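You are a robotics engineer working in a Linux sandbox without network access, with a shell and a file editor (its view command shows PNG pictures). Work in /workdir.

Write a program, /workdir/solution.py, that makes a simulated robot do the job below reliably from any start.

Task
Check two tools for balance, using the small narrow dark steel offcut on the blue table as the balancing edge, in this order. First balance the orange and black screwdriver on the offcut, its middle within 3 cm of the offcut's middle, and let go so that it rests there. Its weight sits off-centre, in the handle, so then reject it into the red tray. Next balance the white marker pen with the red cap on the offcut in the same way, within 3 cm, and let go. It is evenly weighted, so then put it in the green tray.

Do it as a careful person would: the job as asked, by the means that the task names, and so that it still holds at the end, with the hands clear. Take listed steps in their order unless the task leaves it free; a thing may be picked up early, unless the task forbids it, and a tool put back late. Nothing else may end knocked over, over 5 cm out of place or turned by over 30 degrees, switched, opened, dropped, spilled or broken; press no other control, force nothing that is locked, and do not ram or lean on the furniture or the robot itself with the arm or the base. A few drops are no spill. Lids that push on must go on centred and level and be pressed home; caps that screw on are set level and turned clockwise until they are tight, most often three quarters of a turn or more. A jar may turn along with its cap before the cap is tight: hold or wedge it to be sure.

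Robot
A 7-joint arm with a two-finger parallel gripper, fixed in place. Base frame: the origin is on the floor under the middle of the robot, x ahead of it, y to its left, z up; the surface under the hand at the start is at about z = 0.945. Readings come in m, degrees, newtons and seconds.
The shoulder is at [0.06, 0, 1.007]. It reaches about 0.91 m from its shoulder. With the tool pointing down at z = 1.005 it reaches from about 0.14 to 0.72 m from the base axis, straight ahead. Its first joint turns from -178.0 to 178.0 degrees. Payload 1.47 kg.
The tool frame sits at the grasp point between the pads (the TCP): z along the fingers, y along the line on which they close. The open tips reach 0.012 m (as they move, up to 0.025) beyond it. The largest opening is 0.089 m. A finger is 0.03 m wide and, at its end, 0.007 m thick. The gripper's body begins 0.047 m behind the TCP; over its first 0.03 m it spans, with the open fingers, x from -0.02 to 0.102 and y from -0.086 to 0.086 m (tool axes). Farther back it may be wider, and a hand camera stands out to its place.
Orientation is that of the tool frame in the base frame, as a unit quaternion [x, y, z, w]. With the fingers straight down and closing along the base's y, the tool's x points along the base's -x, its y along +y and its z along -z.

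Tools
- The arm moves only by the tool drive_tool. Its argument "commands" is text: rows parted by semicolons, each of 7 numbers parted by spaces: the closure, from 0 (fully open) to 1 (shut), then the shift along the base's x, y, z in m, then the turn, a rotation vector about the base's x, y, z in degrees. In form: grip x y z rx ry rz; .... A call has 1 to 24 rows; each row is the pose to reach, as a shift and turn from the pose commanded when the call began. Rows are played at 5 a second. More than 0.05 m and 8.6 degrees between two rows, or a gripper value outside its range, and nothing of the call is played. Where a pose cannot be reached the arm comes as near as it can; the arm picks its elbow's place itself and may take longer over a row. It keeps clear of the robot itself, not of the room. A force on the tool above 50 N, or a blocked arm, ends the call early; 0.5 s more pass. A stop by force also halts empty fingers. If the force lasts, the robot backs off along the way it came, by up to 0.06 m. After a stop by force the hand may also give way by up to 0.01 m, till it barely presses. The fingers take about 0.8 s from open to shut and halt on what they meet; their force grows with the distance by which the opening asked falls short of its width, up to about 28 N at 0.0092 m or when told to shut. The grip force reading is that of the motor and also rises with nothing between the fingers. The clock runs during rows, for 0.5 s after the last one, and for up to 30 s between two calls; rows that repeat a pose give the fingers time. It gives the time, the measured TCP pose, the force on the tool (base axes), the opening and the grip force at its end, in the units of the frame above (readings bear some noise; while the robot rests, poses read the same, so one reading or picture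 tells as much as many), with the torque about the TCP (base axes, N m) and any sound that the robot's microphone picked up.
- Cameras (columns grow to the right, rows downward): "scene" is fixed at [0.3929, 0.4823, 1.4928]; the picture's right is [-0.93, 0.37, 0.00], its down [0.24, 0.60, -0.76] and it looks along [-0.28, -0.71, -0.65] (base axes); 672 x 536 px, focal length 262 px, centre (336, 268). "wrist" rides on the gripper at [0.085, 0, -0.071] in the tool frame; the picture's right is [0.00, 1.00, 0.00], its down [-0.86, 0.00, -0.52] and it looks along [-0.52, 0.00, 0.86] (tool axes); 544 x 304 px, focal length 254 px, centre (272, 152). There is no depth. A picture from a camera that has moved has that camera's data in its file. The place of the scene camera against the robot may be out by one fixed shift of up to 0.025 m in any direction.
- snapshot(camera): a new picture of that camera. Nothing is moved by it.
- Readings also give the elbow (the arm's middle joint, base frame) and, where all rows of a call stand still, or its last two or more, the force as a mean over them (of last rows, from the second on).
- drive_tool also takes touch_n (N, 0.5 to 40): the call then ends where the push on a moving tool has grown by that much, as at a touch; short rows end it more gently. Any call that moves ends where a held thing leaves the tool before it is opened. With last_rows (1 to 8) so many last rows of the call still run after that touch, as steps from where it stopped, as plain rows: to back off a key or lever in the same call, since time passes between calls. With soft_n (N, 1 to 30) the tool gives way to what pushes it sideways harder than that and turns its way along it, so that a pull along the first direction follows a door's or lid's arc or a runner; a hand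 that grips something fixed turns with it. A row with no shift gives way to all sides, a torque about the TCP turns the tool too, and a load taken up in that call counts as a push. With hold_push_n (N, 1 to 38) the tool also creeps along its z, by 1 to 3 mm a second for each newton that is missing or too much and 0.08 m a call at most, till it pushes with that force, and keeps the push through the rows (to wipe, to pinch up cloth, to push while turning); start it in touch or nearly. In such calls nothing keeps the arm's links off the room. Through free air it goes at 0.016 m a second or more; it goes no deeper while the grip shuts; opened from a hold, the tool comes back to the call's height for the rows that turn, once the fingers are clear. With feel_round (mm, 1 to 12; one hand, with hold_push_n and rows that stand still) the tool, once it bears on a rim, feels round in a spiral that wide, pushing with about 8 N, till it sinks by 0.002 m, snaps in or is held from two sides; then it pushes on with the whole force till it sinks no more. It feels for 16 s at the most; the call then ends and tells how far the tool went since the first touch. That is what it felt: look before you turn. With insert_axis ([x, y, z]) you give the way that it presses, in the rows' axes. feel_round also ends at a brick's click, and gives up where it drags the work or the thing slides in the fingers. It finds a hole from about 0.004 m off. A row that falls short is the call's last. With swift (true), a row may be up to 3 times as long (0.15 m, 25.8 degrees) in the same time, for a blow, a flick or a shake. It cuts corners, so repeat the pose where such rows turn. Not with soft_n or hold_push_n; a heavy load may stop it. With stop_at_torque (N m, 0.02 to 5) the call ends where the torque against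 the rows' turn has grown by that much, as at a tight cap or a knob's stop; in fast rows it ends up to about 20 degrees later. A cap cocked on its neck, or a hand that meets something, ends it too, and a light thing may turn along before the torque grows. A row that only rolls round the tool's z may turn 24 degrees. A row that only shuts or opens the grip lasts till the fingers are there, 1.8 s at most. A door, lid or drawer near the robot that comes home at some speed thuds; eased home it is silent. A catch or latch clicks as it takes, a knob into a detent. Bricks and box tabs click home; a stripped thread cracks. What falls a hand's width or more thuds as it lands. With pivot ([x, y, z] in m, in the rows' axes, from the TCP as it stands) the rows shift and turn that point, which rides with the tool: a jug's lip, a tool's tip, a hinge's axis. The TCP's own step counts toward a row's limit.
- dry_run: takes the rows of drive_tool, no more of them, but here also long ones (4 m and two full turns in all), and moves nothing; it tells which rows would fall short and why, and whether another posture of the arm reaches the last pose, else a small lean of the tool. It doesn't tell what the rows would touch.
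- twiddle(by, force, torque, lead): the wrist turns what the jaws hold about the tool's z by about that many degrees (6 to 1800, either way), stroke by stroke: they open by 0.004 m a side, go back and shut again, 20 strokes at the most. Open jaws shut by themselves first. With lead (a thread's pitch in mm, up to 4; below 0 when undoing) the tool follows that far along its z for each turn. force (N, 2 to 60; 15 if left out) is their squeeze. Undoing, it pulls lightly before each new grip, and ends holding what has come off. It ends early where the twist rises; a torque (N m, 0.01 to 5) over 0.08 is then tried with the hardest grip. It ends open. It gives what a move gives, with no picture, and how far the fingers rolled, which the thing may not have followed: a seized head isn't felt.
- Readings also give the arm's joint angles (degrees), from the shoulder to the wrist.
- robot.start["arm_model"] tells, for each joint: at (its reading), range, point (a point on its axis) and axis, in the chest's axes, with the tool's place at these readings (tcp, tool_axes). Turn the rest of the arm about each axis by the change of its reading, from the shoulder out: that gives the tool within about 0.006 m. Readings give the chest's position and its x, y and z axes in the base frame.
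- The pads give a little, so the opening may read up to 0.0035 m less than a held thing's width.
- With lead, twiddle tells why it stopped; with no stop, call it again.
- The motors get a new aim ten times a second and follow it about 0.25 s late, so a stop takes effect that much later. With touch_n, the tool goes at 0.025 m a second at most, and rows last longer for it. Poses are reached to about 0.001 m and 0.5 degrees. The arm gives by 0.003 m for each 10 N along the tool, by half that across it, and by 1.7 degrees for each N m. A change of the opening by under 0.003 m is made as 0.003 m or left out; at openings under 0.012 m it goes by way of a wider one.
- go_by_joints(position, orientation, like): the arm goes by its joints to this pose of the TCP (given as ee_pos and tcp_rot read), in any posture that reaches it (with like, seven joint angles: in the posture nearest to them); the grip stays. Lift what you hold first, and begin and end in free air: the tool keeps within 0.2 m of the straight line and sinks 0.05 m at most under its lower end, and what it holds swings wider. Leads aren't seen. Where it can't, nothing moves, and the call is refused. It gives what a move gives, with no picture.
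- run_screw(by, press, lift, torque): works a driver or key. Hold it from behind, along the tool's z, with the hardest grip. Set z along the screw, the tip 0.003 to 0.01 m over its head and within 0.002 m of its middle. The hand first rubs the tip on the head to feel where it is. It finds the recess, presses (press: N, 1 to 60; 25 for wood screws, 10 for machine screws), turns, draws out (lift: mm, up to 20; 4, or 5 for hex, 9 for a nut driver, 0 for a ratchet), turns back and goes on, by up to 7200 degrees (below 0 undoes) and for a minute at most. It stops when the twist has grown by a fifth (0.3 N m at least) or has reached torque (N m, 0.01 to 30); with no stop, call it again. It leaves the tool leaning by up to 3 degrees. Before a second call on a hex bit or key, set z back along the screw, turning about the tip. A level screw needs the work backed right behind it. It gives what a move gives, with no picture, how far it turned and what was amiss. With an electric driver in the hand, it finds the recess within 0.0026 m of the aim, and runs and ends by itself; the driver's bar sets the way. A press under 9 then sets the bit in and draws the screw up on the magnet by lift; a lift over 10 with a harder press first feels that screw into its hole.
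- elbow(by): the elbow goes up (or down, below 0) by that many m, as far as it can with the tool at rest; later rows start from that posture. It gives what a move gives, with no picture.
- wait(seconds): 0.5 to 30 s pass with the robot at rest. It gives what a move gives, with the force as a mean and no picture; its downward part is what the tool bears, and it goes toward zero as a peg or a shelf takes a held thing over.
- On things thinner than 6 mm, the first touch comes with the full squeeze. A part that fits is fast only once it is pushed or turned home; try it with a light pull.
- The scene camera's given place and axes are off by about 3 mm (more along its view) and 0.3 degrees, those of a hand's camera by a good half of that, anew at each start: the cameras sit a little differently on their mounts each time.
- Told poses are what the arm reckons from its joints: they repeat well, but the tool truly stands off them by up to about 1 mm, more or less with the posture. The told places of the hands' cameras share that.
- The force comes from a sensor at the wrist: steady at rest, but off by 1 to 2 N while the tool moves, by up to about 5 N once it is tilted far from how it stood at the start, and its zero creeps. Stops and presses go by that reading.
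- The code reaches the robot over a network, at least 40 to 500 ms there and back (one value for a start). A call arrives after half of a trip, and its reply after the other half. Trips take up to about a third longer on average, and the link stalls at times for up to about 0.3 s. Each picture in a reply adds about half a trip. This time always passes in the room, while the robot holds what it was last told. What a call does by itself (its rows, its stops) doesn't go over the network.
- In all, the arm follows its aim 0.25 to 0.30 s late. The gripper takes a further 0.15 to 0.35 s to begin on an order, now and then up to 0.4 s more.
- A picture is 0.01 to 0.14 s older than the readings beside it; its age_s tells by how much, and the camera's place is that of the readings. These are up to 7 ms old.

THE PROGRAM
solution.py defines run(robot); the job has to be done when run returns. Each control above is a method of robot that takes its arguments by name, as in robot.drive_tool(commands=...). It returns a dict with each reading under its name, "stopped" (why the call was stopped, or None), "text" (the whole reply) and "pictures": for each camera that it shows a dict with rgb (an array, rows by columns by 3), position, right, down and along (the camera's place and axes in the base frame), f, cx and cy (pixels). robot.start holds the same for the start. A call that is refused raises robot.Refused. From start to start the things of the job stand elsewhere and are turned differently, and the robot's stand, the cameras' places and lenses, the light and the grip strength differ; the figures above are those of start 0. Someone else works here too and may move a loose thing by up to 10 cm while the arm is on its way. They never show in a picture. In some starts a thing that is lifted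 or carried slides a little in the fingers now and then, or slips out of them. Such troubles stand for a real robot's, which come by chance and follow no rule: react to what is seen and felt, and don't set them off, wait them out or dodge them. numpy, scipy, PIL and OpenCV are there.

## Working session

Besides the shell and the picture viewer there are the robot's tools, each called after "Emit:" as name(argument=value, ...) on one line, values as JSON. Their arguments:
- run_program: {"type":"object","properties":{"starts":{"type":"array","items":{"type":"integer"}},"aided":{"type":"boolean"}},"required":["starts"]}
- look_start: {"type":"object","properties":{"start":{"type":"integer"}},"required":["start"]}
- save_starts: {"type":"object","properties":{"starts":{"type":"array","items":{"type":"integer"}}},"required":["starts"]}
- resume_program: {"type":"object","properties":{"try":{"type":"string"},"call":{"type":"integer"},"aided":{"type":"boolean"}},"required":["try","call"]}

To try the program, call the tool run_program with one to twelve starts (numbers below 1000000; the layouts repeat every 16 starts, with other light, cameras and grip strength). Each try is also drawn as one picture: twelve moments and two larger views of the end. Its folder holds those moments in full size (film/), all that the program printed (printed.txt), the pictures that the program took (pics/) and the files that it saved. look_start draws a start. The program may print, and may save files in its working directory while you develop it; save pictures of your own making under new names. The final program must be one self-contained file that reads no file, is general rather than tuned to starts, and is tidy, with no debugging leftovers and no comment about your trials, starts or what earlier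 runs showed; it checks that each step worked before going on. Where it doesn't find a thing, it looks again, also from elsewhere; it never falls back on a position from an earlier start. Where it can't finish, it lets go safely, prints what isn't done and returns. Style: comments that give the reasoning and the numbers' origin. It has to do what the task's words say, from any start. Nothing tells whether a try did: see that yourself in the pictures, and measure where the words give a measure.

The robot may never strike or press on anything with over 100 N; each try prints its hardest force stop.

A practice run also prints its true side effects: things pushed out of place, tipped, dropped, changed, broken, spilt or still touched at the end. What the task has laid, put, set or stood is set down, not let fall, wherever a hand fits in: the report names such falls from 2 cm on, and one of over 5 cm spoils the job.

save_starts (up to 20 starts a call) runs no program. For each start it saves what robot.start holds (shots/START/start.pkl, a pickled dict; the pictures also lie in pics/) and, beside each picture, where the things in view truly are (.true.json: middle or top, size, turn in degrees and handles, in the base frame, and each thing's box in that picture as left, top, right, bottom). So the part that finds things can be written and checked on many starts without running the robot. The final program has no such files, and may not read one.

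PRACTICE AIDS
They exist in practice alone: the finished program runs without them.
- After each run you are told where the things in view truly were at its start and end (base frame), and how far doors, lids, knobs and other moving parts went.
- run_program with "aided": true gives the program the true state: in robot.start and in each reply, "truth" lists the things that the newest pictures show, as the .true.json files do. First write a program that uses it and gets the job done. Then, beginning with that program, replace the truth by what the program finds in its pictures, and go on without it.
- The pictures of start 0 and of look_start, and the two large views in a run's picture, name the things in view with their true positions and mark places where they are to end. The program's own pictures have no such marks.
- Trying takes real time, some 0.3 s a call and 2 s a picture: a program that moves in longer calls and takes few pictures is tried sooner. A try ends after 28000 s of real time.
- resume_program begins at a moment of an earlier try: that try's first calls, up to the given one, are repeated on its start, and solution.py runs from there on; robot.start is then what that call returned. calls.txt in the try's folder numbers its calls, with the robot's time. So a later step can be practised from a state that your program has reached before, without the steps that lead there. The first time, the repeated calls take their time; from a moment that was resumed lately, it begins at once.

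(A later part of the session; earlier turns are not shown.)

Emit:
run_program(starts=[10,3,13,1,7,9], aided=true)

```text
start 10: the program ran to its end; ended at 286 s after 167 calls; force stops 0; side effects: none; picture: runs/011_start10/film.png
truly, at the start (base frame, m): cross screwdriver middle [0.513, -0.143, 0.96], turned -135.0 degrees; steel offcut middle [0.373, -0.417, 0.95], turned -133.0 degrees; red scrap tray middle [0.258, -0.329, 0.975], turned -135.0 degrees; marker pen middle [0.631, 0.045, 0.954], turned -135.0 degrees; green finished work tray middle [0.477, -0.643, 0.965], turned -134.0 degrees; flange nut middle [0.563, -0.393, 0.99], turned -135.0 degrees; clamp bar middle [0.696, -0.26, 0.978], turned -135.0 degrees; steel coupon middle [0.705, -0.269, 0.971], turned -135.0 degrees
truly, at the end (base frame, m): cross screwdriver middle [0.249, -0.332, 0.964], turned 34.0 degrees; steel offcut middle [0.373, -0.417, 0.95], turned -133.0 degrees; red scrap tray middle [0.256, -0.327, 0.975], turned -135.0 degrees; marker pen middle [0.459, -0.618, 0.958], turned 95.0 degrees; green finished work tray middle [0.477, -0.643, 0.965], turned -134.0 degrees; flange nut middle [0.563, -0.393, 0.99], turned -135.0 degrees; flange nut middle [0.634, -0.464, 0.99], turned -135.0 degrees

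start 3: the program ran to its end; ended at 372 s after 217 calls; force stops 0; side effects: none; picture: runs/011_start3/film.png
truly, at the start (base frame, m): cross screwdriver middle [0.584, -0.151, 0.96], turned -135.0 degrees; steel offcut middle [0.636, 0.027, 0.95], turned -7.0 degrees; red scrap tray middle [0.269, -0.339, 0.975], turned -135.0 degrees; marker pen middle [0.466, -0.101, 0.954], turned -135.0 degrees; green finished work tray middle [0.504, -0.585, 0.965], turned -107.0 degrees; flange nut middle [0.634, -0.322, 0.99], turned -135.0 degrees
truly, at the end (base frame, m): cross screwdriver middle [0.266, -0.34, 0.964], turned 174.0 degrees; steel offcut middle [0.636, 0.027, 0.95], turned -7.0 degrees; red scrap tray middle [0.269, -0.339, 0.975], turned -135.0 degrees; marker pen middle [0.506, -0.586, 0.958], turned 123.0 degrees; green finished work tray middle [0.504, -0.585, 0.965], turned -107.0 degrees; flange nut middle [0.634, -0.322, 0.99], turned -135.0 degrees; flange nut middle [0.704, -0.393, 0.99], turned -135.0 degrees; clamp bar middle [0.767, -0.189, 0.978], turned -135.0 degrees; steel coupon middle [0.775, -0.198, 0.971], turned -135.0 degrees
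screwdriver to red tray: the screwdriver could not be laid on the red tray

start 13: the program ran to its end; ended at 295 s after 173 calls; force stops 0; side effects: none; picture: runs/011_start13/film.png
truly, at the start (base frame, m): cross screwdriver middle [0.825, 0.089, 0.96], turned -135.0 degrees; steel offcut middle [0.552, -0.143, 0.95], turned -137.0 degrees; red scrap tray middle [0.289, -0.303, 0.975], turned -52.0 degrees; marker pen middle [0.56, 0.013, 0.954], turned -135.0 degrees; green finished work tray middle [0.467, -0.563, 0.965], turned -39.0 degrees; flange nut middle [0.634, -0.322, 0.99], turned -135.0 degrees
truly, at the end (base frame, m): cross screwdriver middle [0.286, -0.301, 0.964], turned 139.0 degrees; steel offcut middle [0.552, -0.143, 0.95], turned -137.0 degrees; red scrap tray middle [0.289, -0.303, 0.975], turned -52.0 degrees; marker pen middle [0.444, -0.542, 0.958], turned 132.0 degrees; green finished work tray middle [0.467, -0.563, 0.965], turned -39.0 degrees; flange nut middle [0.634, -0.322, 0.99], turned -135.0 degrees; flange nut middle [0.704, -0.393, 0.99], turned -135.0 degrees
truly, parts that move: cover glass drawer slides from 0 (shut) to 82 (open) mm: -0 at the start, -0 to -0 on the way, -0 at the end

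start 1: the program ran to its end; ended at 272 s after 186 calls; force stops 0; side effects: none; picture: runs/011_start1/film.png
truly, at the start (base frame, m): cross screwdriver middle [0.706, 0.095, 0.96], turned -135.0 degrees; steel offcut middle [0.388, -0.078, 0.95], turned 100.0 degrees; red scrap tray middle [0.214, -0.302, 0.975], turned 33.0 degrees; marker pen middle [0.625, 0.116, 0.954], turned -135.0 degrees; green finished work tray middle [0.451, -0.492, 0.965], turned -39.0 degrees; flange nut middle [0.598, -0.287, 0.99], turned -135.0 degrees; clamp bar middle [0.731, -0.154, 0.978], turned -135.0 degrees; steel coupon middle [0.74, -0.163, 0.971], turned -135.0 degrees; flange nut middle [0.669, -0.358, 0.99], turned -135.0 degrees; steel clamping fixture middle [0.767, -0.189, 0.976], turned -135.0 degrees
truly, at the end (base frame, m): cross screwdriver middle [0.213, -0.301, 0.964], turned 84.0 degrees; steel offcut middle [0.388, -0.078, 0.95], turned 100.0 degrees; red scrap tray middle [0.214, -0.302, 0.975], turned 33.0 degrees; marker pen middle [0.453, -0.494, 0.959], turned 140.0 degrees; green finished work tray middle [0.451, -0.492, 0.965], turned -39.0 degrees; flange nut middle [0.598, -0.287, 0.99], turned -135.0 degrees; flange nut middle [0.669, -0.358, 0.99], turned -135.0 degrees; clamp bar middle [0.731, -0.154, 0.978], turned -135.0 degrees; steel clamping fixture middle [0.767, -0.189, 0.976], turned -135.0 degrees; clamp bar middle [0.802, -0.225, 0.978], turned -135.0 degrees
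truly, parts that move: cover glass drawer slides from 0 (shut) to 82 (open) mm: -0 at the start, -0 to -0 on the way, -0 at the end
marker pen to offcut: the marker pen slipped out of the fingers

start 7: the program ran to its end; ended at 314 s after 167 calls; force stops 0; side effects: none; picture: runs/011_start7/film.png
truly, at the start (base frame, m): cross screwdriver middle [0.655, 0.061, 0.96], turned -135.0 degrees; steel offcut middle [0.477, -0.137, 0.95], turned 18.0 degrees; red scrap tray middle [0.325, -0.361, 0.975], turned -150.0 degrees; marker pen middle [0.616, -0.104, 0.954], turned -135.0 degrees; green finished work tray middle [0.592, -0.596, 0.965], turned 124.0 degrees
truly, at the end (base frame, m): cross screwdriver middle [0.324, -0.362, 0.964], turned 160.0 degrees; steel offcut middle [0.477, -0.137, 0.95], turned 18.0 degrees; red scrap tray middle [0.325, -0.361, 0.975], turned -150.0 degrees; marker pen middle [0.576, -0.57, 0.958], turned 134.0 degrees; green finished work tray middle [0.592, -0.596, 0.965], turned 124.0 degrees; flange nut middle [0.669, -0.287, 0.99], turned -135.0 degrees; flange nut middle [0.74, -0.358, 0.99], turned -135.0 degrees; clamp bar middle [0.802, -0.154, 0.978], turned -135.0 degrees

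start 9: the program ran to its end; ended at 249 s after 167 calls; force stops 0; side effects: none; picture: runs/011_start9/film.png
truly, at the start (base frame, m): cross screwdriver middle [0.774, 0.066, 0.96], turned -135.0 degrees; steel offcut middle [0.45, -0.095, 0.95], turned 173.0 degrees; red scrap tray middle [0.296, -0.289, 0.975], turned 40.0 degrees; marker pen middle [0.638, 0.013, 0.954], turned -135.0 degrees; green finished work tray middle [0.508, -0.539, 0.965], turned 151.0 degrees; flange nut middle [0.634, -0.322, 0.99], turned -135.0 degrees
truly, at the end (base frame, m): cross screwdriver middle [0.295, -0.289, 0.964], turned 170.0 degrees; steel offcut middle [0.45, -0.094, 0.95], turned 173.0 degrees; red scrap tray middle [0.296, -0.289, 0.975], turned 40.0 degrees; marker pen middle [0.481, -0.523, 0.958], turned -59.0 degrees; green finished work tray middle [0.508, -0.539, 0.965], turned 151.0 degrees; flange nut middle [0.634, -0.322, 0.99], turned -135.0 degrees; flange nut middle [0.704, -0.393, 0.99], turned -135.0 degrees
truly, parts that move: cover glass drawer slides from 0 (shut) to 82 (open) mm: -0 at the start, -0 to -0 on the way, -0 at the end
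```

```bash
cd /workdir; ls; ls runs; cat dev/part1.py
```

```text
dev
pics
runs
shots
solution.py
start0
002_start0
003_start0
004_start0
005_start0
006_start0
007_start0
008_start10
008_start13
008_start14
008_start15
008_start17
008_start27
008_start28
008_start3
008_start34
008_start4
008_start5
008_start8
009_start0
009_start3
010_start10
010_start13
010_start14
010_start15
010_start3
010_start4
010_start5
010_start8
011_start1
011_start10
011_start13
011_start3
011_start7
011_start9
"""Check a screwdriver and a marker pen for balance on a steel offcut, then sort them into trays.

Each of the four steps is one transfer: find the tool and its target, choose a grip that suits
both places, pick, carry, set down by touch, let go, and look whether the tool lies as it should.
A step that did not work is begun again from wherever the tool then lies.

Things are found by fitting their known shapes to colour edges in the pictures. The scene camera
may be 25 mm out, so it only tells where to look; all that is touched is measured by the wrist
camera. Lengths are in m and angles in rad, in the base frame unless said otherwise. A pose, of a
thing or of the hand, is (x, y, z, yaw, pitch): its middle (the TCP) and the way of its long axis.
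"""
import contextlib
import copy
import itertools
from collections import namedtuple

import cv2
import numpy as np
from scipy.spatial.transform import Rotation

DEG = np.pi / 180
UP = np.array([0.0, 0.0, 1.0])
TABLE_Z = 0.945                          # from the robot's description
SHOULDER = np.array([0.06, 0.0, 1.007])  # likewise
WORK_RADIUS = 1.0                        # the arm's 0.91 m and half a tool: no use looking farther


class Setback(Exception):
    """This attempt at a step cannot go on; the message tells why."""


def ramp(value, low, high):
    return np.clip((value - low) / (high - low), 0.0, 1.0)


def wrap(angle):
    return (angle + np.pi) % (2 * np.pi) - np.pi


def unit(v):
    return v / (np.linalg.norm(v, axis=-1, keepdims=True) + 1e-12)


def direction(yaw, pitch=0.0):
    flat = np.cos(pitch)
    return np.stack(np.broadcast_arrays(flat * np.cos(yaw), flat * np.sin(yaw), np.sin(pitch)), -1)


def turn(axis, angle):
    """Rotation matrix, or a stack of them for an array of angles."""
    return Rotation.from_rotvec(np.multiply.outer(angle, axis)).as_matrix()


def disc(cells):
    return cv2.getStructuringElement(cv2.MORPH_ELLIPSE, (cells, cells))


def apart(a, b):
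    """Level distance between points or poses."""
    return np.linalg.norm(a[..., :2] - b[..., :2], axis=-1)


def raised(pose, by):
    return pose + np.array([0.0, 0.0, by, 0.0, 0.0])


def prism_distance(level, above):
    """Distance from an upright body (below zero within), from that to its outline and its top."""
    return np.hypot(np.maximum(level, 0), np.maximum(above, 0)) + np.minimum(np.maximum(level, above), 0)


# ---------------------------------------------------------------------------------------------
# The hand's shape, in the tool frame, and the arm's reach
# ---------------------------------------------------------------------------------------------

FULL_OPENING = 0.0887
FINGER_HALF_WIDTH = 0.016
CAMERA_AT = np.array([0.085, 0.0, -0.071])
CAMERA_LEAN = 31 * DEG  # between the camera's view and the fingers
MAX_STRETCH = 0.622     # the arm is straight at 0.633
MAX_TWIST = 135 * DEG   # the last joint turns 175 degrees, and the elbow's swing takes up the rest
# (distance from the tip, thickness outward of the pad), measured by touch against a fixed edge.
FINGER_OUTLINE = np.array([(0.0, 0.0075), (0.005, 0.0075), (0.006, 0.015), (0.040, 0.015),
                           (0.060, 0.034), (0.070, 0.050), (0.082, 0.051)])


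def tip_reach(opening):
    """How far the tips stand beyond the TCP: the fingers swing on links. Measured by touch."""
    return np.interp(opening, [0.0, 0.018, 0.027, 0.036, 0.044, 0.053, 0.071, FULL_OPENING],
                     [0.0243, 0.0249, 0.0247, 0.0241, 0.0231, 0.0219, 0.018, 0.0116])


def finger_slices(opening, heights):
    """Corners of both fingers' cross sections at these distances from the tips: (2, n, 4, 3)."""
    thickness = np.interp(heights, *FINGER_OUTLINE.T)
    return np.array([[[(x, side * (opening / 2 + y), tip_reach(opening) - h)
                       for x in (-FINGER_HALF_WIDTH, FINGER_HALF_WIDTH) for y in (0.0, t)]
                      for h, t in zip(heights, thickness)] for side in (-1, 1)])


def hand_points(opening):
    """Points on those faces of the hand that can meet something on the table."""
    slices = finger_slices(opening, np.union1d(FINGER_OUTLINE[:, 0], [0.015, 0.025, 0.05]))
    outer = np.linspace(slices[:, :, 1], slices[:, :, 3], 5).reshape(-1, 3)
    # The lower edges of the housing behind the fingers and of the camera, measured by touch.
    body = [(x, y, z) for x, z in ((-0.056, -0.082), (-0.056, -0.12), (0.11, -0.066))
            for y in np.linspace(-0.045, 0.045, 5)]
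    return np.vstack([slices[:, 0].reshape(-1, 3), outer, body])


def hand_axes(pose):
    """The tool frame for a pose of the hand. Its long axis is x, toward the camera's side, so a
    pitch lifts the camera and points the fingers ahead. The fingers always close level."""
    x = direction(pose[..., 3], pose[..., 4])
    y = direction(pose[..., 3] - np.pi / 2)
    return np.stack([x, y, np.cross(x, y)], -1)


def azimuth(pose):
    return np.arctan2(pose[..., 1] - SHOULDER[1], pose[..., 0] - SHOULDER[0])


def twist(pose):
    """The hand's yaw against the arm's direction, which is about what the last joint turns."""
    return wrap(pose[..., 3] - azimuth(pose))


def stretch(pose):
    """How far the wrist is from the shoulder. By the arm's model it lies 0.247 m behind the TCP
    and 0.076 m off the fingers' line, on whichever side the arm likes."""
    z = hand_axes(pose)[..., 2]
    to_shoulder = SHOULDER - pose[..., :3] + 0.247 * z
    along = (to_shoulder * z).sum(-1)
    return np.hypot(along, np.linalg.norm(to_shoulder - along[..., None] * z, axis=-1) - 0.076)


# ---------------------------------------------------------------------------------------------
# Pictures
# ---------------------------------------------------------------------------------------------

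BLUE, NOT_BLUE, GREY, WHITE, ORANGE, RED, GREEN = range(7)


def colour_maps(rgb):
    """For each colour, how well each pixel fits it (0 to 1).

    The ramps lie in the gaps between the things' colours as sampled under varied light. Shares of
    the pixel's own brightness, or of the table's, stand in for the unknown exposure.
    """
    r, g, b = cv2.GaussianBlur(rgb.astype(np.float32), (0, 0), 0.6).transpose(2, 0, 1)
    top = np.maximum(np.maximum(r, g), b) + 1.0
    least = np.minimum(np.minimum(r, g), b)
    table = (b - r > 0.5 * top) & (g > 0.5 * top) & (top > 110)
    level = np.median(b[table]) if table.sum() > 2000 else 225.0
    red_green, green_blue = (r - g) / top, (g - b) / top
    blue = ramp((b - r) / level, 0.17, 0.47) * ramp(-green_blue, 0.05, 0.15)
    yellowish = ramp(green_blue, 0.07, 0.13)
    white = ramp(least / level, 0.55, 0.80) * ramp(least / top, 0.6, 0.8)
    orange = (yellowish * ramp(-green_blue, -0.55, -0.40) * ramp((r - b) / top, 0.15, 0.27)
              * ramp(top / level, 0.40, 0.60))
    red = ramp(red_green, 0.15, 0.35) * (1 - yellowish) * ramp(top, 35, 65)
    green = ramp(-red_green, 0.10, 0.22) * ramp(green_blue, -0.15, 0.0) * ramp(top, 20, 40)
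    bright = ramp(top / level, 0.85, 1.05)
    grey = np.clip(1 - blue - np.maximum.reduce([bright, orange, red, green]), 0, 1)
    maps = [blue, 1 - blue, grey, white, orange, red, green]
    return np.stack([cv2.GaussianBlur(m.astype(np.float32), (0, 0), 0.9) for m in maps])


class View:
    """One picture as colour maps. What is hidden or outside the picture reads as NaN."""

    def __init__(self, picture):
        self.eye = np.array(picture["position"], float)
        self.axes = np.array([picture[k] for k in ("right", "down", "along")], float)
        self.focal = picture["f"]
        # The maps get a rim of one pixel, and a pixel's own middle lies half a pixel in.
        self.centre = np.array([picture["cx"], picture["cy"]]) + 0.5
        self.maps = np.pad(colour_maps(np.asarray(picture["rgb"])), ((0, 0), (1, 1), (1, 1)),
                           constant_values=np.nan)

    def pixels(self, points):
        local = (points - self.eye) @ self.axes.T
        return self.centre + self.focal * local[..., :2] / np.maximum(local[..., 2:], 1e-3)

    def sample(self, points, colour):
        """The colour's map (one colour, or one a column) at an (n, m, 3) array of points."""
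        _, rows, columns = self.maps.shape
        at = self.pixels(points)
        x = np.clip(at[..., 0], 0, columns - 1).astype(np.float32)
        y = (np.clip(at[..., 1], 0, rows - 1) + rows * colour).astype(np.float32)
        return cv2.remap(self.maps.reshape(-1, columns), x, y, cv2.INTER_LINEAR,
                         borderMode=cv2.BORDER_REPLICATE)

    def without(self, pieces, margin=3):
        """This view with convex bodies (arrays of corners) and a margin in pixels blanked out."""
        mask = np.zeros(self.maps.shape[1:], np.uint8)
        for corners in pieces:
            if ((corners - self.eye) @ self.axes[2]).min() > 0.01:
                hull = cv2.convexHull(np.round(self.pixels(corners)).astype(np.int32))
                cv2.fillConvexPoly(mask, hull, 1)
        other = copy.copy(self)
        other.maps = np.where(cv2.dilate(mask, disc(2 * margin + 1)) > 0, np.float32("nan"), self.maps)
        return other


def level_grid(centre, radius, spacing, z):
    """A square of level points; rows run along y and columns along x."""
    steps = np.arange(-radius, radius + spacing / 2, spacing)
    x, y = np.meshgrid(centre[0] + steps, centre[1] + steps)
    return np.stack([x, y, np.full_like(x, z)], -1)


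# ---------------------------------------------------------------------------------------------
# The things. Each gives its colour edges as seen from an eye: points, outward directions, colours.
# ---------------------------------------------------------------------------------------------

# The place along the axis, the tool's width there, how far the tips go below the axis, dislike.
Grip = namedtuple("Grip", "at width sink cost")


class Tool:
    """A tool that is round about its axis. Places on the axis count from its middle."""

    blur = 0.005    # how far off a first guess may be; about half the thinner tool's radius
    yaws = np.arange(0, 360, 10) * DEG

    def __init__(self, name, profile, bands, key, rest, grips, bearing):
        self.name, self.grips, self.bearing = name, grips, bearing
        self.balance_at = np.mean(bearing)
        self.profile = np.array(profile)
        self.key_colour, self.key_at = key
        self.rest_height, self.rest_pitch = rest
        # Rows of: place on the axis, angle round it from the side facing the eye, outward
        # direction along the axis (0 on the outline, where it is across), colour inside.
        rows = []
        for start, end, colour, count, borders in bands:
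            for s in np.linspace(start, end, 2 * count + 1)[1::2]:
                rows += [(s, side * 90 * DEG, 0, colour) for side in (-1, 1)]
            for sign in borders:
                rows += [(end if sign > 0 else start, a * DEG, sign, colour) for a in (-45, -15, 15, 45)]
        self.at, self.round, self.outward, colours = np.array(rows).T
        self.colours = colours.astype(int)
        self.depths = np.where(self.outward == 0, self.radius(self.at), 0.005)

    def radius(self, s):
        return np.interp(s, *self.profile.T)

    def resting(self, x, y, yaw, surface=TABLE_Z):
        return np.stack(np.broadcast_arrays(x, y, surface + self.rest_height, yaw, self.rest_pitch), -1)

    def edges(self, poses, eye):
        axis = direction(poses[:, 3], poses[:, 4])[:, None]
        middle = poses[:, None, :3]
        side = unit(np.cross(axis, eye - middle))
        radial = np.cos(self.round)[:, None] * np.cross(side, axis) + np.sin(self.round)[:, None] * side
        points = middle + self.at[:, None] * axis + self.radius(self.at)[:, None] * radial
        return points, np.where(self.outward[:, None] == 0, radial, self.outward[:, None] * axis)

    def pieces(self, pose):
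        """Convex bodies that together cover it."""
        axis = direction(pose[3], pose[4])
        ring = turn(axis, np.arange(12) * 30 * DEG) @ direction(pose[3] + np.pi / 2)
        rings = [pose[:3] + s * axis + (r + 0.001) * ring for s, r in self.profile]
        return [np.vstack(pair) for pair in zip(rings, rings[1:])]

    def distance(self, pose, points):
        axis = direction(pose[3], pose[4])
        s = np.clip((points - pose[:3]) @ axis, *self.profile[[0, -1], 0])
        return np.linalg.norm(points - pose[:3] - s[..., None] * axis, axis=-1) - self.radius(s)


class Box:
    """The offcut or a tray: upright sides, flat on the table."""

    yaws = np.arange(0, 180, 10) * DEG
    key_at = 0.0

    def __init__(self, name, size, colour, blur, floor):
        self.name, self.key_colour, self.blur = name, colour, blur
        self.half = np.array(size) / 2
        self.rest_height = self.half[2]
        self.top = TABLE_Z + size[2]
        self.surface = TABLE_Z + floor  # where a tool comes to lie on or in it
        length, width, _ = self.half
        rows = [(t * length, s * width, 0, s) for s in (-1, 1) for t in np.linspace(-0.85, 0.85, 12)]
        rows += [(s * length, t * width, s, 0) for s in (-1, 1)
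                 for t in np.linspace(-0.7, 0.7, max(4, round(12 * width / length)))]
        self.outline, self.normals = np.hsplit(np.array(rows), 2)
        self.colours = np.full(len(rows), colour)
        self.depths = np.full(len(rows), width)

    def resting(self, x, y, yaw, surface=TABLE_Z):
        return np.stack(np.broadcast_arrays(x, y, surface + self.rest_height, yaw, 0.0), -1)

    def edges(self, poses, eye):
        plane = np.stack([direction(poses[:, 3]), direction(poses[:, 3] + np.pi / 2)], 1)
        points, outward = poses[:, None, :3] + self.outline @ plane, self.normals @ plane
        # A side that faces the eye shows its lower edge against the table, any other its upper.
        facing = ((eye - points) * outward).sum(-1) > 0
        points[..., 2] += np.where(facing, -self.half[2], self.half[2])
        return points, outward

    def pieces(self, pose):
        corners = np.array(list(itertools.product((-1, 1), repeat=3))) * self.half
        return [pose[:3] + corners @ turn(UP, pose[3]).T]

    def outside(self, pose, points):
        """Level distance of points from its outline, below zero within it."""
        beyond = np.abs((points - pose[:3]) @ turn(UP, pose[3]))[..., :2] - self.half[:2]
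        return np.linalg.norm(np.maximum(beyond, 0), axis=-1) + np.minimum(beyond.max(-1), 0)


# Profiles (place, radius) and bands (from, to, colour, outline points, sharp ends) are measured in
# rectified close-ups. "bearing" is the stretch of the axis that must be over the offcut.
SCREWDRIVER = Tool(
    "screwdriver",
    profile=[(-0.102, 0.006), (-0.099, 0.012), (-0.092, 0.0162), (-0.06, 0.016), (-0.045, 0.0153),
             (-0.024, 0.0122), (-0.01, 0.013), (-0.004, 0.0115), (0.0, 0.0026), (0.102, 0.0026)],
    bands=[(-0.096, -0.0845, ORANGE, 4, [1]), (-0.0845, -0.0245, GREY, 7, [-1, 1]),
           (-0.0245, -0.004, ORANGE, 5, [-1]), (0.01, 0.098, NOT_BLUE, 4, [])],
    key=(ORANGE, -0.013), rest=(0.0128, -3 * DEG),
    # At the waist the pads straddle its weight, so it cannot swing if they slip. The barrel is
    # next best; the shaft lets the fingers into gaps that are 11 mm narrower a side.
    grips=[Grip(-0.018, 0.028, 0.010, 0.0), Grip(-0.047, 0.0335, 0.011, 1.0),
           Grip(0.022, 0.006, 0.007, 3.0)],
    # It stands on its collar (-0.009), and its weight acts less than 0.03 m behind its middle.
    bearing=(-0.030, -0.007))
MARKER = Tool(
    "marker pen",
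    profile=[(-0.0675, 0.0083), (-0.059, 0.0088), (0.019, 0.0088), (0.064, 0.0092), (0.0675, 0.007)],
    bands=[(-0.0675, -0.059, RED, 2, [1]), (-0.059, 0.019, WHITE, 10, [-1, 1]),
           (0.0215, 0.064, RED, 6, [-1])],
    key=(WHITE, -0.02), rest=(0.0088, 0.0),
    # Only in the middle: held anywhere else, a slip would let it swing upright.
    grips=[Grip(0.0, 0.018, 0.006, 0.0)],
    bearing=(-0.004, 0.004))
OFFCUT = Box("offcut", (0.086, 0.030, 0.010), GREY, blur=0.006, floor=0.010)
RED_TRAY = Box("red tray", (0.28, 0.22, 0.06), RED, blur=0.02, floor=0.004)
GREEN_TRAY = Box("green tray", (0.26, 0.22, 0.04), GREEN, blur=0.02, floor=0.004)
TOOLS = (SCREWDRIVER, MARKER)
TRAYS = (RED_TRAY, GREEN_TRAY)
TRAY_WALL = 0.004
# Each is blanked out before the next is sought: the screwdriver's grip looks like the offcut.
THINGS = (*TOOLS, *TRAYS, OFFCUT)


# ---------------------------------------------------------------------------------------------
# Fitting things to pictures
# ---------------------------------------------------------------------------------------------

# quality: mean contrast (1 at best) of the edges in sight; seen: the share of edges in sight.
Fit = namedtuple("Fit", "pose quality seen")
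ON_THE_SURFACE = np.array([1, 1, 0, 1, 0])  # frees x, y and yaw, and keeps z and pitch
ANY_WAY = np.ones(5)


def merit(fit):
    return fit.quality * fit.seen


def probe(thing, poses, view, blur=0.0):
    """The thing's colours just inside and just outside its edges, two pixels or more from them."""
    points, outward = thing.edges(poses, view.eye)
    sight = points - view.eye
    distance = np.linalg.norm(sight, axis=-1, keepdims=True)
    slant = np.sqrt(np.maximum(1 - ((sight * outward).sum(-1, keepdims=True) / distance) ** 2, 0.1))
    step = np.maximum(blur, 2 * distance / view.focal / slant)
    return (view.sample(points - np.minimum(step, thing.depths[:, None]) * outward, thing.colours),
            view.sample(points + step * outward, thing.colours))


def contrast(thing, poses, views, blur=0.0):
    """For each pose, the mean of inside less outside, and the share of edges in sight."""
    differences = np.hstack([np.subtract(*probe(thing, poses, view, blur)) for view in views])
    return np.nan_to_num(differences).mean(1), np.isfinite(differences).mean(1)


def shows_all_colours(thing, pose, views):
    """A bright strip of steel has the marker's white edges, but not its red cap."""
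    inside = np.array([probe(thing, pose[None], view)[0][0] for view in views])
    parts = [inside[:, thing.colours == colour] for colour in set(thing.colours) - {NOT_BLUE}]
    return all(np.nansum(part) > 0.35 * max(np.isfinite(part).sum(), 4) for part in parts)


def refine(thing, views, pose, free=ON_THE_SURFACE, scale=1.0):
    """Climb to the best pose nearby by the cross-entropy method. A faint pull toward the given
    pose holds whatever the pictures leave open, such as the length of a tray seen in part."""
    spread = scale * free * np.array([thing.blur] * 3 + [5 * DEG, 4 * DEG])
    draws = np.random.default_rng(0).standard_normal((16, 160, 5))
    mean, covariance = np.zeros(5), np.eye(5)
    for k, draw in enumerate(draws):
        steps = mean + draw @ np.linalg.cholesky(covariance + 1e-6 * np.eye(5)).T
        score, _ = contrast(thing, pose + steps * spread, views, thing.blur * 0.65 ** k)
        best = steps[np.argsort(0.004 * ((steps * free) ** 2).sum(1) - score)[:24]]
        covariance = 0.25 * covariance + 0.75 * (best - mean).T @ (best - mean) / len(best)
        mean = best.mean(0)
    pose = pose + mean * spread
    score, seen = contrast(thing, pose[None], views)
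    return Fit(pose, score[0] / max(seen[0], 1e-6), seen[0])


def guesses(thing, view, centre, radius, count):
    """The best few distinct rough poses in one view, tried wherever the key colour shows."""
    grid = level_grid(centre, radius, thing.blur, TABLE_Z + thing.rest_height)
    wanted = view.sample(grid, thing.key_colour) > 0.5
    wanted &= np.linalg.norm(grid[..., :2], axis=-1) < WORK_RADIUS
    if thing is OFFCUT:  # grey is everywhere, so ask for table round it (75 mm square) as well
        wanted &= cv2.blur(np.nan_to_num(view.sample(grid, BLUE)), (13, 13)) > 0.25
    if not wanted.any():
        return []
    middles = grid[wanted][:, None] - thing.key_at * direction(thing.yaws)
    poses = thing.resting(middles[..., 0], middles[..., 1], thing.yaws).reshape(-1, 5)
    scores = np.concatenate([contrast(thing, part, [view], thing.blur)[0]
                             for part in np.array_split(poses, len(poses) // 4000 + 1)])
    found = []
    while len(found) < count and scores.max() > 0.1:
        found.append(poses[scores.argmax()])
        scores[np.linalg.norm(poses[:, :2] - found[-1][:2], axis=1) < 6 * thing.blur] = 0
    return found


def search(thing, views, centre=(0.0, 0.0), radius=WORK_RADIUS):
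    """Fits of the thing within a square, the best first. With two views a tool's height and
    slope are found too, since it may lie on the offcut, in a tray or on the fixture."""
    fits = []
    for view in views:
        for pose in guesses(thing, view, centre, radius, 3):
            if isinstance(thing, Tool) and len(views) > 1:
                sight = (view.eye - pose[:3]) / (view.eye[2] - pose[2])
                raised = pose + np.outer(np.arange(0, 0.06, 0.005), [*sight, 0, 0])
                pose = raised[contrast(thing, raised, views, thing.blur)[0].argmax()]
                fits.append(refine(thing, views, pose, ANY_WAY))
            else:
                fits.append(refine(thing, views, pose))
    return sorted((fit for fit in fits if shows_all_colours(thing, fit.pose, views)), key=merit, reverse=True)
```

```bash
cd /workdir; cat dev/part2.py | head -420
```

```text
# ---------------------------------------------------------------------------------------------
# What is known of the table
# ---------------------------------------------------------------------------------------------

LOOK_RADIUS = 0.22  # round the point looked at: a thing moved by 0.1 m and half a screwdriver
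CELL = 0.002        # of the map from above


class Table:
    """The things as last measured by the wrist camera, and a map of whatever else is in the way."""

    def __init__(self, scene):
        self.poses = {}
        self.cells = level_grid((0.0, 0.0), WORK_RADIUS + LOOK_RADIUS, CELL, TABLE_Z)
        self.cluttered = np.zeros(self.cells.shape[:2], bool)
        self.clutter_distance = np.ones(self.cells.shape[:2])
        # The floor is not blue either, so clutter only counts within the table's outline. That
        # is drawn in by 0.05 m in all, since the scene camera's error grows by its slanting view.
        blue = cv2.erode((scene.sample(self.cells, BLUE) > 0.5).astype(np.uint8), np.ones((21, 21)))
        outline = np.zeros_like(blue) if blue.any() else np.ones_like(blue)
        if blue.any():
            cv2.fillConvexPoly(outline, cv2.convexHull(cv2.findNonZero(blue)), 1)
        self.on_table = cv2.erode(outline, disc(29)) > 0

    def index(self, points):
        steps = np.round((points - self.cells[0, 0]) / CELL).astype(int).clip(0, len(self.cells) - 1)
        return steps[..., 1], steps[..., 0]

    def over_floor(self, points):
        return self.cluttered[self.index(points)] & ~self.on_table[self.index(points)]

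    def update(self, views, centre, sought, held):
        """Take in views of the place round a point; return the things that they show."""
        found, rest = set(), views
        for thing in THINGS:
            if thing is not held and self.track(thing, rest, centre, thing is sought):
                found.add(thing)
            if thing in self.poses:
                rest = [view.without(thing.pieces(self.poses[thing])) for view in rest]
        # Glare and the far side of tall things move from view to view, so a cell that is blue in
        # any view is free. Specks under 10 mm are stains.
        near = apart(self.cells, centre) < LOOK_RADIUS
        blue = np.array([view.sample(self.cells, BLUE) for view in views])
        other = np.any([view.sample(self.cells, BLUE) < 0.5 for view in rest], 0) & ~(blue >= 0.5).any(0)
        self.cluttered = np.where(near & np.isfinite(blue).any(0), other, self.cluttered)
        solid = cv2.morphologyEx((self.cluttered & self.on_table).astype(np.uint8), cv2.MORPH_OPEN, disc(5))
        outside, inside = (cv2.distanceTransform(m, cv2.DIST_L2, 5) for m in (1 - solid, solid))
        self.clutter_distance = CELL * np.minimum(outside - inside, 500)
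        return found

    def track(self, thing, views, centre, sought):
        """Follow a thing from its last pose, of which a part in sight will do, or find it anew.

        True fits have a quality of 0.6 and more. Look-alikes reach 0.2, except that the fixture's
        edge makes 0.45 as the offcut, and more where the rest of its outline is out of sight.
        """
        old = None
        if thing in self.poses:
            old = refine(thing, views, self.poses[thing], ANY_WAY if thing in TOOLS else ON_THE_SURFACE)
            if old.seen < 0.2 and not sought:
                return False
        fits = [fit for fit in search(thing, views, centre, LOOK_RADIUS) if fit.quality > 0.4
                and fit.seen > 0.35 and (thing is not OFFCUT or merit(fit) > 0.5)]
        if old and old.quality > 0.45 and old.seen > 0.2:
            fits = [fit for fit in fits if merit(fit) > merit(old) + 0.05] + [old]
        if fits:
            self.poses[thing] = fits[0].pose
        elif old and old.quality < 0.3 and old.seen > 0.4:
            del self.poses[thing]  # its place is in sight, and empty
        return bool(fits)

    def ground(self, tool):
        """The box under the tool's bearing (None for the bare table), and its surface's height."""
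        pose = self.poses[tool]
        bearing = pose[:3] + tool.balance_at * direction(pose[3])
        for box in (OFFCUT, *TRAYS):
            if box in self.poses and box.outside(self.poses[box], bearing) < 0:
                return box, box.surface
        return None, TABLE_Z

    def flat_pose(self, tool):
        """The tool's pose with the exact height of its ground, or None if it doesn't lie flat on
        that. Heights are seen to 6 mm and slopes to 2.5 degrees; the fixture is 25 mm high, and a
        tool that has tipped off the offcut slopes by 7 degrees or more."""
        pose = self.poses[tool]
        flat = tool.resting(*pose[[0, 1, 3]], self.ground(tool)[1])
        return flat if abs(pose[2] - flat[2]) < 0.012 and abs(pose[4] - flat[4]) < 4.5 * DEG else None

    def clearance(self, points, tool, site):
        """Distance of points from the nearest obstacle, about a tool that lies at the site.
        What is no higher than the tool's underside is ground, not an obstacle."""
        clutter = self.clutter_distance[self.index(points)]
        # Clutter is taken to be like the fixture: a 25 mm plate with studs well in from its edge.
        prisms = [(clutter, TABLE_Z + 0.026), (clutter + 0.06, TABLE_Z + 0.065)]
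        distances = []
        for thing, pose in self.poses.items():
            if isinstance(thing, Box):
                level = thing.outside(pose, points)
                within = thing in TRAYS and thing.outside(pose, site[:3]) < 0
                prisms.append((-level - TRAY_WALL if within else level, thing.top))
            elif thing is not tool:
                distances.append(thing.distance(pose, points))
        underside = site[2] - tool.rest_height
        distances += [prism_distance(level, points[..., 2] - top)
                      for level, top in prisms if top > underside + 0.005]
        return np.min(distances, 0, initial=1.0) if distances else np.ones(points.shape[:-1])


# ---------------------------------------------------------------------------------------------
# Planning. Costs are scaled so that 1 is a slight drawback and 10 is about a graze.
# ---------------------------------------------------------------------------------------------

TRAVEL_Z = TABLE_Z + 0.12  # the tips and a held tool then pass 25 mm over tray rims and studs
HOVER = 0.03               # over a pick or a set-down, for a last look
LEANS = np.array([0, 12, 24, 32, 40, 48]) * DEG  # each 10 degrees gain up to 0.04 m of reach
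PITCH_RANGE = (-20 * DEG, 55 * DEG)              # beyond it the camera or the housing is lowest
SLACKS = {0.018: 0.0, 0.012: 0.5, 0.007: 2.0}    # opening beyond the tool's width: its cost
BALANCE_LIMIT = 0.024      # level; with the tool's middle 18 mm higher this makes the task's 0.03


class Hold(namedtuple("Hold", "tool grip sign lean middle")):
    """How a tool sits in the hand. sign is 1 with its tip on the camera's side, else -1; lean is
    the hand's pitch against it; middle is its middle in the tool frame."""

    @classmethod
    def planned(cls, tool, grip, sign, lean):
        # The pad's lowest corner goes below the axis by the grip's sink. The stretch of the axis
        # that then crosses the pad is centred on the grip's place.
        width = min(2 * FINGER_HALF_WIDTH, grip.sink / max(np.sin(lean), 1e-6))
        depth = tip_reach(grip.width) - grip.sink / np.cos(lean) + width / 2 * np.tan(lean)
        contact = np.array([width / 2 - FINGER_HALF_WIDTH, 0.0, depth])
        return cls(tool, grip, sign, lean, contact - grip.at * sign * direction(0.0, lean))

    def hand_pose(self, tool_pose):
        hand = tool_pose * [1, 1, 1, 1, self.sign] + [0, 0, 0, np.arccos(self.sign), self.lean]
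        hand[..., 4] = np.clip(hand[..., 4], *PITCH_RANGE)
        hand[..., :3] -= hand_axes(hand) @ self.middle
        return hand

    def tool_pose(self, hand):
        middle = hand[:3] + hand_axes(hand) @ self.middle
        return np.array([*middle, hand[3] + np.arccos(self.sign), self.sign * (hand[4] - self.lean)])

    def after_sliding(self, hand, view, bias):
        """The hold as it shows in a view. The bias is the camera's error in the tool's place.

        One view cannot tell all of a pose, but a slip only lets the tool sink and swing about the
        grip. Contrast wavers by 0.04 with the background, so a change has to gain more than that.
        """
        pose = self.tool_pose(hand)
        swing, sink = np.array(list(itertools.product(np.arange(-80, 81) * DEG, np.arange(11) * 0.001))).T
        poses = pose + np.outer(swing, [0, 0, 0, 0, 1]) - np.outer(sink, [0, 0, 1, 0, 0])
        poses[:, :3] += self.grip.at * (direction(*pose[3:]) - direction(poses[:, 3], poses[:, 4]))
        score, _ = contrast(self.tool, poses + [*(hand_axes(hand) @ bias), 0, 0], [view])
        best = poses[np.argmax(score - 0.04 * np.minimum(np.hypot(swing / (4 * DEG), sink / 0.004), 1.5))]
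        return self._replace(lean=hand[4] - self.sign * best[4], middle=(best[:3] - hand[:3]) @ hand_axes(hand))

    def tool_points(self):
        """Points along both flanks and the underside of the tool, in the tool frame."""
        s = np.linspace(*self.tool.profile[[0, -1], 0], 25)[:, None]
        axis = direction(0.0, self.lean)
        outward = [(0, 1, 0), (0, -1, 0), np.cross(axis, (0, 1, 0))]
        return np.vstack([self.middle + s * self.sign * axis + self.tool.radius(s) * way for way in outward])


# The tool's pose, the hand's, and the fingers' opening as they come or go.
Stance = namedtuple("Stance", "cost site hand opening")


def best_stance(table, hold, sites, costs, room=0.010):
    """The cheapest of some sites for the held tool, counting in the arm's posture and the
    clearance, of which the room asked for is plenty. None if all are out of reach."""
    hands = hold.hand_pose(sites)
    reach = stretch(raised(hands, HOVER))
    costs = costs + 0.3 * (twist(hands) / (90 * DEG)) ** 2 + 2 * ramp(reach, 0.59, MAX_STRETCH) ** 2
    usable = np.flatnonzero((reach < MAX_STRETCH) & (np.abs(twist(hands)) < MAX_TWIST) & np.isfinite(costs))
    shapes = {slack: hand_points(hold.grip.width + slack) for slack in SLACKS}
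    flanks = hold.tool_points()
    best = None
    for k in usable[np.argsort(costs[usable])][:200]:
        if best and costs[k] >= best.cost:
            break
        axes = hand_axes(hands[k])
        for slack, shape in shapes.items():
            points = shape if len(sites) == 1 else np.vstack([shape, flanks])
            gap = table.clearance(hands[k, :3] + points @ axes.T, hold.tool, sites[k]).min()
            cost = costs[k] + SLACKS[slack] + 10 * max(0.0, 1 - gap / room) ** 2
            if not best or cost < best.cost:
                best = Stance(cost, sites[k], hands[k], hold.grip.width + slack)
    return best


def set_down_stance(table, hold, target, yaw):
    """Where on or in the target to lay the held tool, which comes with the given yaw."""
    tool, base = hold.tool, table.poses[target]
    steps = ([-0.008, 0, 0.008], [-0.005, 0, 0.005]) if target is OFFCUT else [np.linspace(-0.06, 0.06, 5)] * 2
    along, across, angle = np.array(list(itertools.product(*steps, np.arange(0, 360, 10) * DEG))).T
    axis = direction(base[3] + angle)
    middles = base[:3] + np.stack([along, across, 0 * angle], 1) @ turn(UP, base[3]).T
    costs = 0.2 * (wrap(base[3] + angle - yaw) / (90 * DEG)) ** 2
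    if target is OFFCUT:
        # Across the offcut as far as the bearing keeps 8 mm from its edges, and well within the
        # task's distance of its middle.
        middles -= tool.balance_at * axis
        margin = -np.max([target.outside(base, middles + s * axis) for s in tool.bearing], 0)
        off = apart(middles, base)
        costs += np.cos(angle) ** 2 + 10 * ramp(-margin, -0.010, -0.002) ** 2 + 2 * (off / BALANCE_LIMIT) ** 2
        # Should it tip, it had better land on the table; the screwdriver's weight is at its rear.
        costs += 1.5 * table.over_floor(middles - 0.07 * axis)
        costs[(margin < 0.003) | (off > BALANCE_LIMIT - 0.004)] = np.inf
    else:
        costs += (apart(middles, base) / 0.05) ** 2
    sites = tool.resting(middles[:, 0], middles[:, 1], base[3] + angle, target.surface)
    return best_stance(table, hold, sites, costs, room=0.010 if target is OFFCUT else 0.025)


def plan_pick(table, tool, target, failed):
    """The hold, and the stance to pick with, that are cheapest along with the set-down to follow.
    Holds like those that have failed cost more."""
    site = table.flat_pose(tool)
    site = table.poses[tool] if site is None else site
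    options = []
    for grip, sign, lean in itertools.product(tool.grips, (1, -1), LEANS):
        hold = Hold.planned(tool, grip, sign, lean)
        cost = grip.cost + (lean / (30 * DEG)) ** 2
        cost += sum(2 * (grip is old.grip) + (sign == old.sign) for old in failed)
        # The camera sees, and a lean can level, a weight that sags on the camera's side.
        cost += 30 * max(0.0, sign * (grip.at - tool.balance_at))
        stance = best_stance(table, hold, site[None], np.array([cost]))
        if stance:
            options.append((stance, hold))
    best, least = None, np.inf
    for stance, hold in sorted(options, key=lambda option: option[0].cost):
        goal = set_down_stance(table, hold, target, site[3]) if stance.cost < least else None
        if goal and stance.cost + goal.cost < least:
            best, least = (hold, stance, goal), stance.cost + goal.cost
    if not best:
        raise Setback(f"no grip on the {tool.name} is within reach")
    return best


def overhead(pose, height):
    """The pose at that height or above, drawn toward the robot as far as the reach demands."""
    pose = raised(pose, max(0.0, height - pose[2]))
    while stretch(pose) > MAX_STRETCH and apart(pose, SHOULDER) > 0.2:
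        pose[:3] -= 0.004 * direction(azimuth(pose))
    return pose


# ---------------------------------------------------------------------------------------------
# The arm
# ---------------------------------------------------------------------------------------------

EMPTY = 0.0015  # shut fingers read zero; the thinnest part gripped is 5 mm


class Arm:
    """Moves by absolute poses, and knows what it holds."""

    def __init__(self, robot):
        self.robot, self.reading = robot, robot.start
        self.closure = 0.0
        self.hold = None
        self.first_hold, self.bias = None, None

    @property
    def pose(self):
        x = Rotation.from_quat(self.reading["tcp_rot"]).apply([1.0, 0.0, 0.0])
        return np.array([*self.reading["ee_pos"], np.arctan2(x[1], x[0]), np.arcsin(x[2])])

    def drive(self, poses, **options):
        turned_back = Rotation.from_quat(self.reading["tcp_rot"]).inv()
        turns = (Rotation.from_matrix(hand_axes(poses)) * turned_back).as_rotvec(degrees=True)
        rows = np.column_stack([np.full(len(poses), self.closure), poses[:, :3] - self.pose[:3], turns])
        commands = "; ".join(" ".join(f"{value:.5f}" for value in row) for row in rows)
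        self.reading = self.robot.drive_tool(commands=commands, **options)
        if self.hold and self.reading["opening"] < EMPTY:
            tool, self.hold = self.hold.tool, None
            raise Setback(f"the {tool.name} slipped out of the fingers")

    def glide(self, goal, step, **options):
        """Go straight toward a pose by rows of at most that step; tell whether a force stopped it.
        The hand turns the way that keeps the last joint in its range."""
        start, goal = self.pose, goal.copy()
        start[3], goal[3] = (azimuth(pose) + twist(pose) for pose in (start, goal))
        change = goal - start
        count = int(max(np.linalg.norm(change[:3]) / step, np.linalg.norm(change[3:]) / (7 * DEG))) + 1
        path = np.linspace(start, goal, count + 1)[1:]
        for part in np.array_split(path, (count + 23) // 24):
            self.drive(part, **options)
            if self.reading["stopped"] or np.linalg.norm(self.pose[:3] - part[-1, :3]) > 0.004:
                return bool(self.reading["stopped"])
        return False

    def move(self, goal, step=0.035):
        """Go through free air."""
        self.glide(goal, step)
        if np.linalg.norm(self.pose[:3] - goal[:3]) > 0.006:
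            raise Setback(f"the arm fell short ({self.reading['stopped']})")

    def travel(self, goal=None):
        """Rise clear of all on the table, then go to a pose at that height or above. A tool that
        is held off its balance may sag, so it is carried higher."""
        height = TRAVEL_Z + (abs(self.hold.grip.at - self.hold.tool.balance_at) if self.hold else 0.0)
        if self.pose[2] < height - 0.005:
            self.move(overhead(self.pose, height), step=0.008 if self.hold else 0.02)
        if goal is not None:
            self.move(overhead(goal, height))

    def feel(self, goal, step):
        """Go toward a pose until something is touched; return how far short of it that was.
        The force reading wanders by up to 2 N in motion, and a stop comes 0.3 s late."""
        self.glide(goal, step, touch_n=2.5)
        return np.linalg.norm(self.pose[:3] - goal[:3])

    def set_opening(self, opening):
        self.closure = float(np.clip(1 - opening / FULL_OPENING, 0, 1))
        self.reading = self.robot.drive_tool(commands=f"{self.closure:.4f} 0 0 0 0 0 0")

    def unwind(self):
        """Take the posture with the elbow up and the wrist mid-range, with the camera on the far
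        side. This goes by the joints and may sag by 0.05 m, so it is done high up."""
        self.travel(raised(self.pose, max(0.0, TRAVEL_Z + 0.08 - self.pose[2])))
        pose = overhead(np.array([*self.pose[:3], azimuth(self.pose), 0.0]), TRAVEL_Z)
        with contextlib.suppress(self.robot.Refused):  # rows then turn the hand as well as they can
            self.reading = self.robot.go_by_joints(
                position=pose[:3].tolist(), orientation=Rotation.from_matrix(hand_axes(pose)).as_quat().tolist(),
                like=[float(azimuth(pose) / DEG), 0, 0, 90, 0, 70, 0])

    def take(self, hold):
        """Note a new hold while it is still exact, and where the camera shows the tool then."""
        pose = hold.tool_pose(self.pose)
        seen = refine(hold.tool, [self.view()], pose, free=np.array([1, 1, 1, 0, 0]), scale=0.5).pose
        self.hold = self.first_hold = hold
        self.bias = (seen - pose)[:3] @ hand_axes(self.pose)

    def view(self):
        """The wrist camera's view without the fingers. A held tool is measured in it, in case it
        has slid, and is blanked out too."""
        hand = self.pose
        slices = hand[:3] + finger_slices(self.reading["opening"], FINGER_OUTLINE[:, 0]) @ hand_axes(hand).T
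        fingers = [np.vstack(pair) for finger in slices for pair in zip(finger, finger[1:])]
        view = View(self.robot.snapshot(camera="wrist")["pictures"]["wrist"]).without(fingers, margin=5)
        if not self.hold:
            return view
        self.hold = self.first_hold.after_sliding(hand, view, self.bias)
        shown = self.hold.tool_pose(hand) + [*(hand_axes(hand) @ self.bias), 0, 0]
        return view.without(self.hold.tool.pieces(shown), margin=6)

    def scene(self):
        """The scene camera's view, with the hand back where it began and so out of the way."""
        home = np.array([*self.robot.start["ee_pos"], 0.0, self.pose[4]])
        self.travel(home + [0, 0, 0, azimuth(home), 0])
        return View(self.robot.snapshot(camera="scene")["pictures"]["scene"])


# ---------------------------------------------------------------------------------------------
# The job
# ---------------------------------------------------------------------------------------------

STEPS = [(SCREWDRIVER, OFFCUT), (SCREWDRIVER, RED_TRAY), (MARKER, OFFCUT), (MARKER, GREEN_TRAY)]
ATTEMPTS = 7
SIGHT = np.array([-0.45, 0.0, 0.893])  # in the tool frame: into the picture, clear of the fingers


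def scene_leads(view):
    """Points where each thing may be, the likeliest first."""
    leads = {}
    for thing in THINGS:
        fits = [fit for fit in search(thing, [view]) if merit(fit) > 0.2]
        leads[thing] = [fit.pose[:3] for fit in fits]
        if fits:
            view = view.without(thing.pieces(fits[0].pose), margin=1)
    return leads


class Job:
    def __init__(self, robot):
        scene = View(robot.start["pictures"]["scene"])
        self.robot, self.arm, self.table = robot, Arm(robot), Table(scene)
        self.hints = {thing: points[0] for thing, points in scene_leads(scene).items() if points}
        self.failed = []        # holds tried in vain in this step
        self.origin = None      # the stance that the held tool was picked with
        self.carry_twist = 0.0  # the hand's twist for the coming set-down

    def look(self, thing, point, distance):
        """Take two views of a point from side by side; tell whether they show the thing."""
        arm = self.arm
        if arm.hold:  # the tool stays level, and wide of the point so as not to hide it
            yaw = azimuth(point) + self.carry_twist
            pose, side = np.array([0, 0, 0, yaw, np.clip(arm.hold.lean, *PITCH_RANGE)]), 0.075
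        else:  # from afar the arm needs the lean, which also turns the camera straight down
            lean = CAMERA_LEAN * ramp(apart(point, SHOULDER), 0.3, 0.55)
            pose, side = np.array([0, 0, 0, azimuth(point), lean]), 0.05
        spots = [point - hand_axes(pose) @ (CAMERA_AT + distance * SIGHT + [0, y, 0]) for y in (-side, side)]
        views = []
        for spot in sorted(spots, key=lambda spot: apart(spot, arm.pose)):
            arm.travel(np.array([*spot, *pose[3:]]))
            views.append(arm.view())
        found = self.table.update(views, point, thing, arm.hold and arm.hold.tool)
        self.hints.update({each: self.table.poses[each][:3] for each in found})
        return thing in found

    def leads(self, thing):
        """Points to look at: where it was last seen, where the scene camera sees it now, and
        where a search of the whole table from higher up shows it."""
        if thing in self.hints:
            yield self.hints[thing]
        yield from scene_leads(self.arm.scene())[thing]
        coarse = slice(None, None, round(0.2 / CELL))
        points = self.table.cells[coarse, coarse][self.table.on_table[coarse, coarse]]
        points = points[apart(points, SHOULDER) < WORK_RADIUS - 0.1]
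        for point in points[np.argsort(azimuth(points))]:
            if self.look(thing, point, 0.33):
                yield self.hints[thing]

    def locate(self, thing):
        """Measure a thing with the wrist camera, from where it is in the middle of the views."""
```

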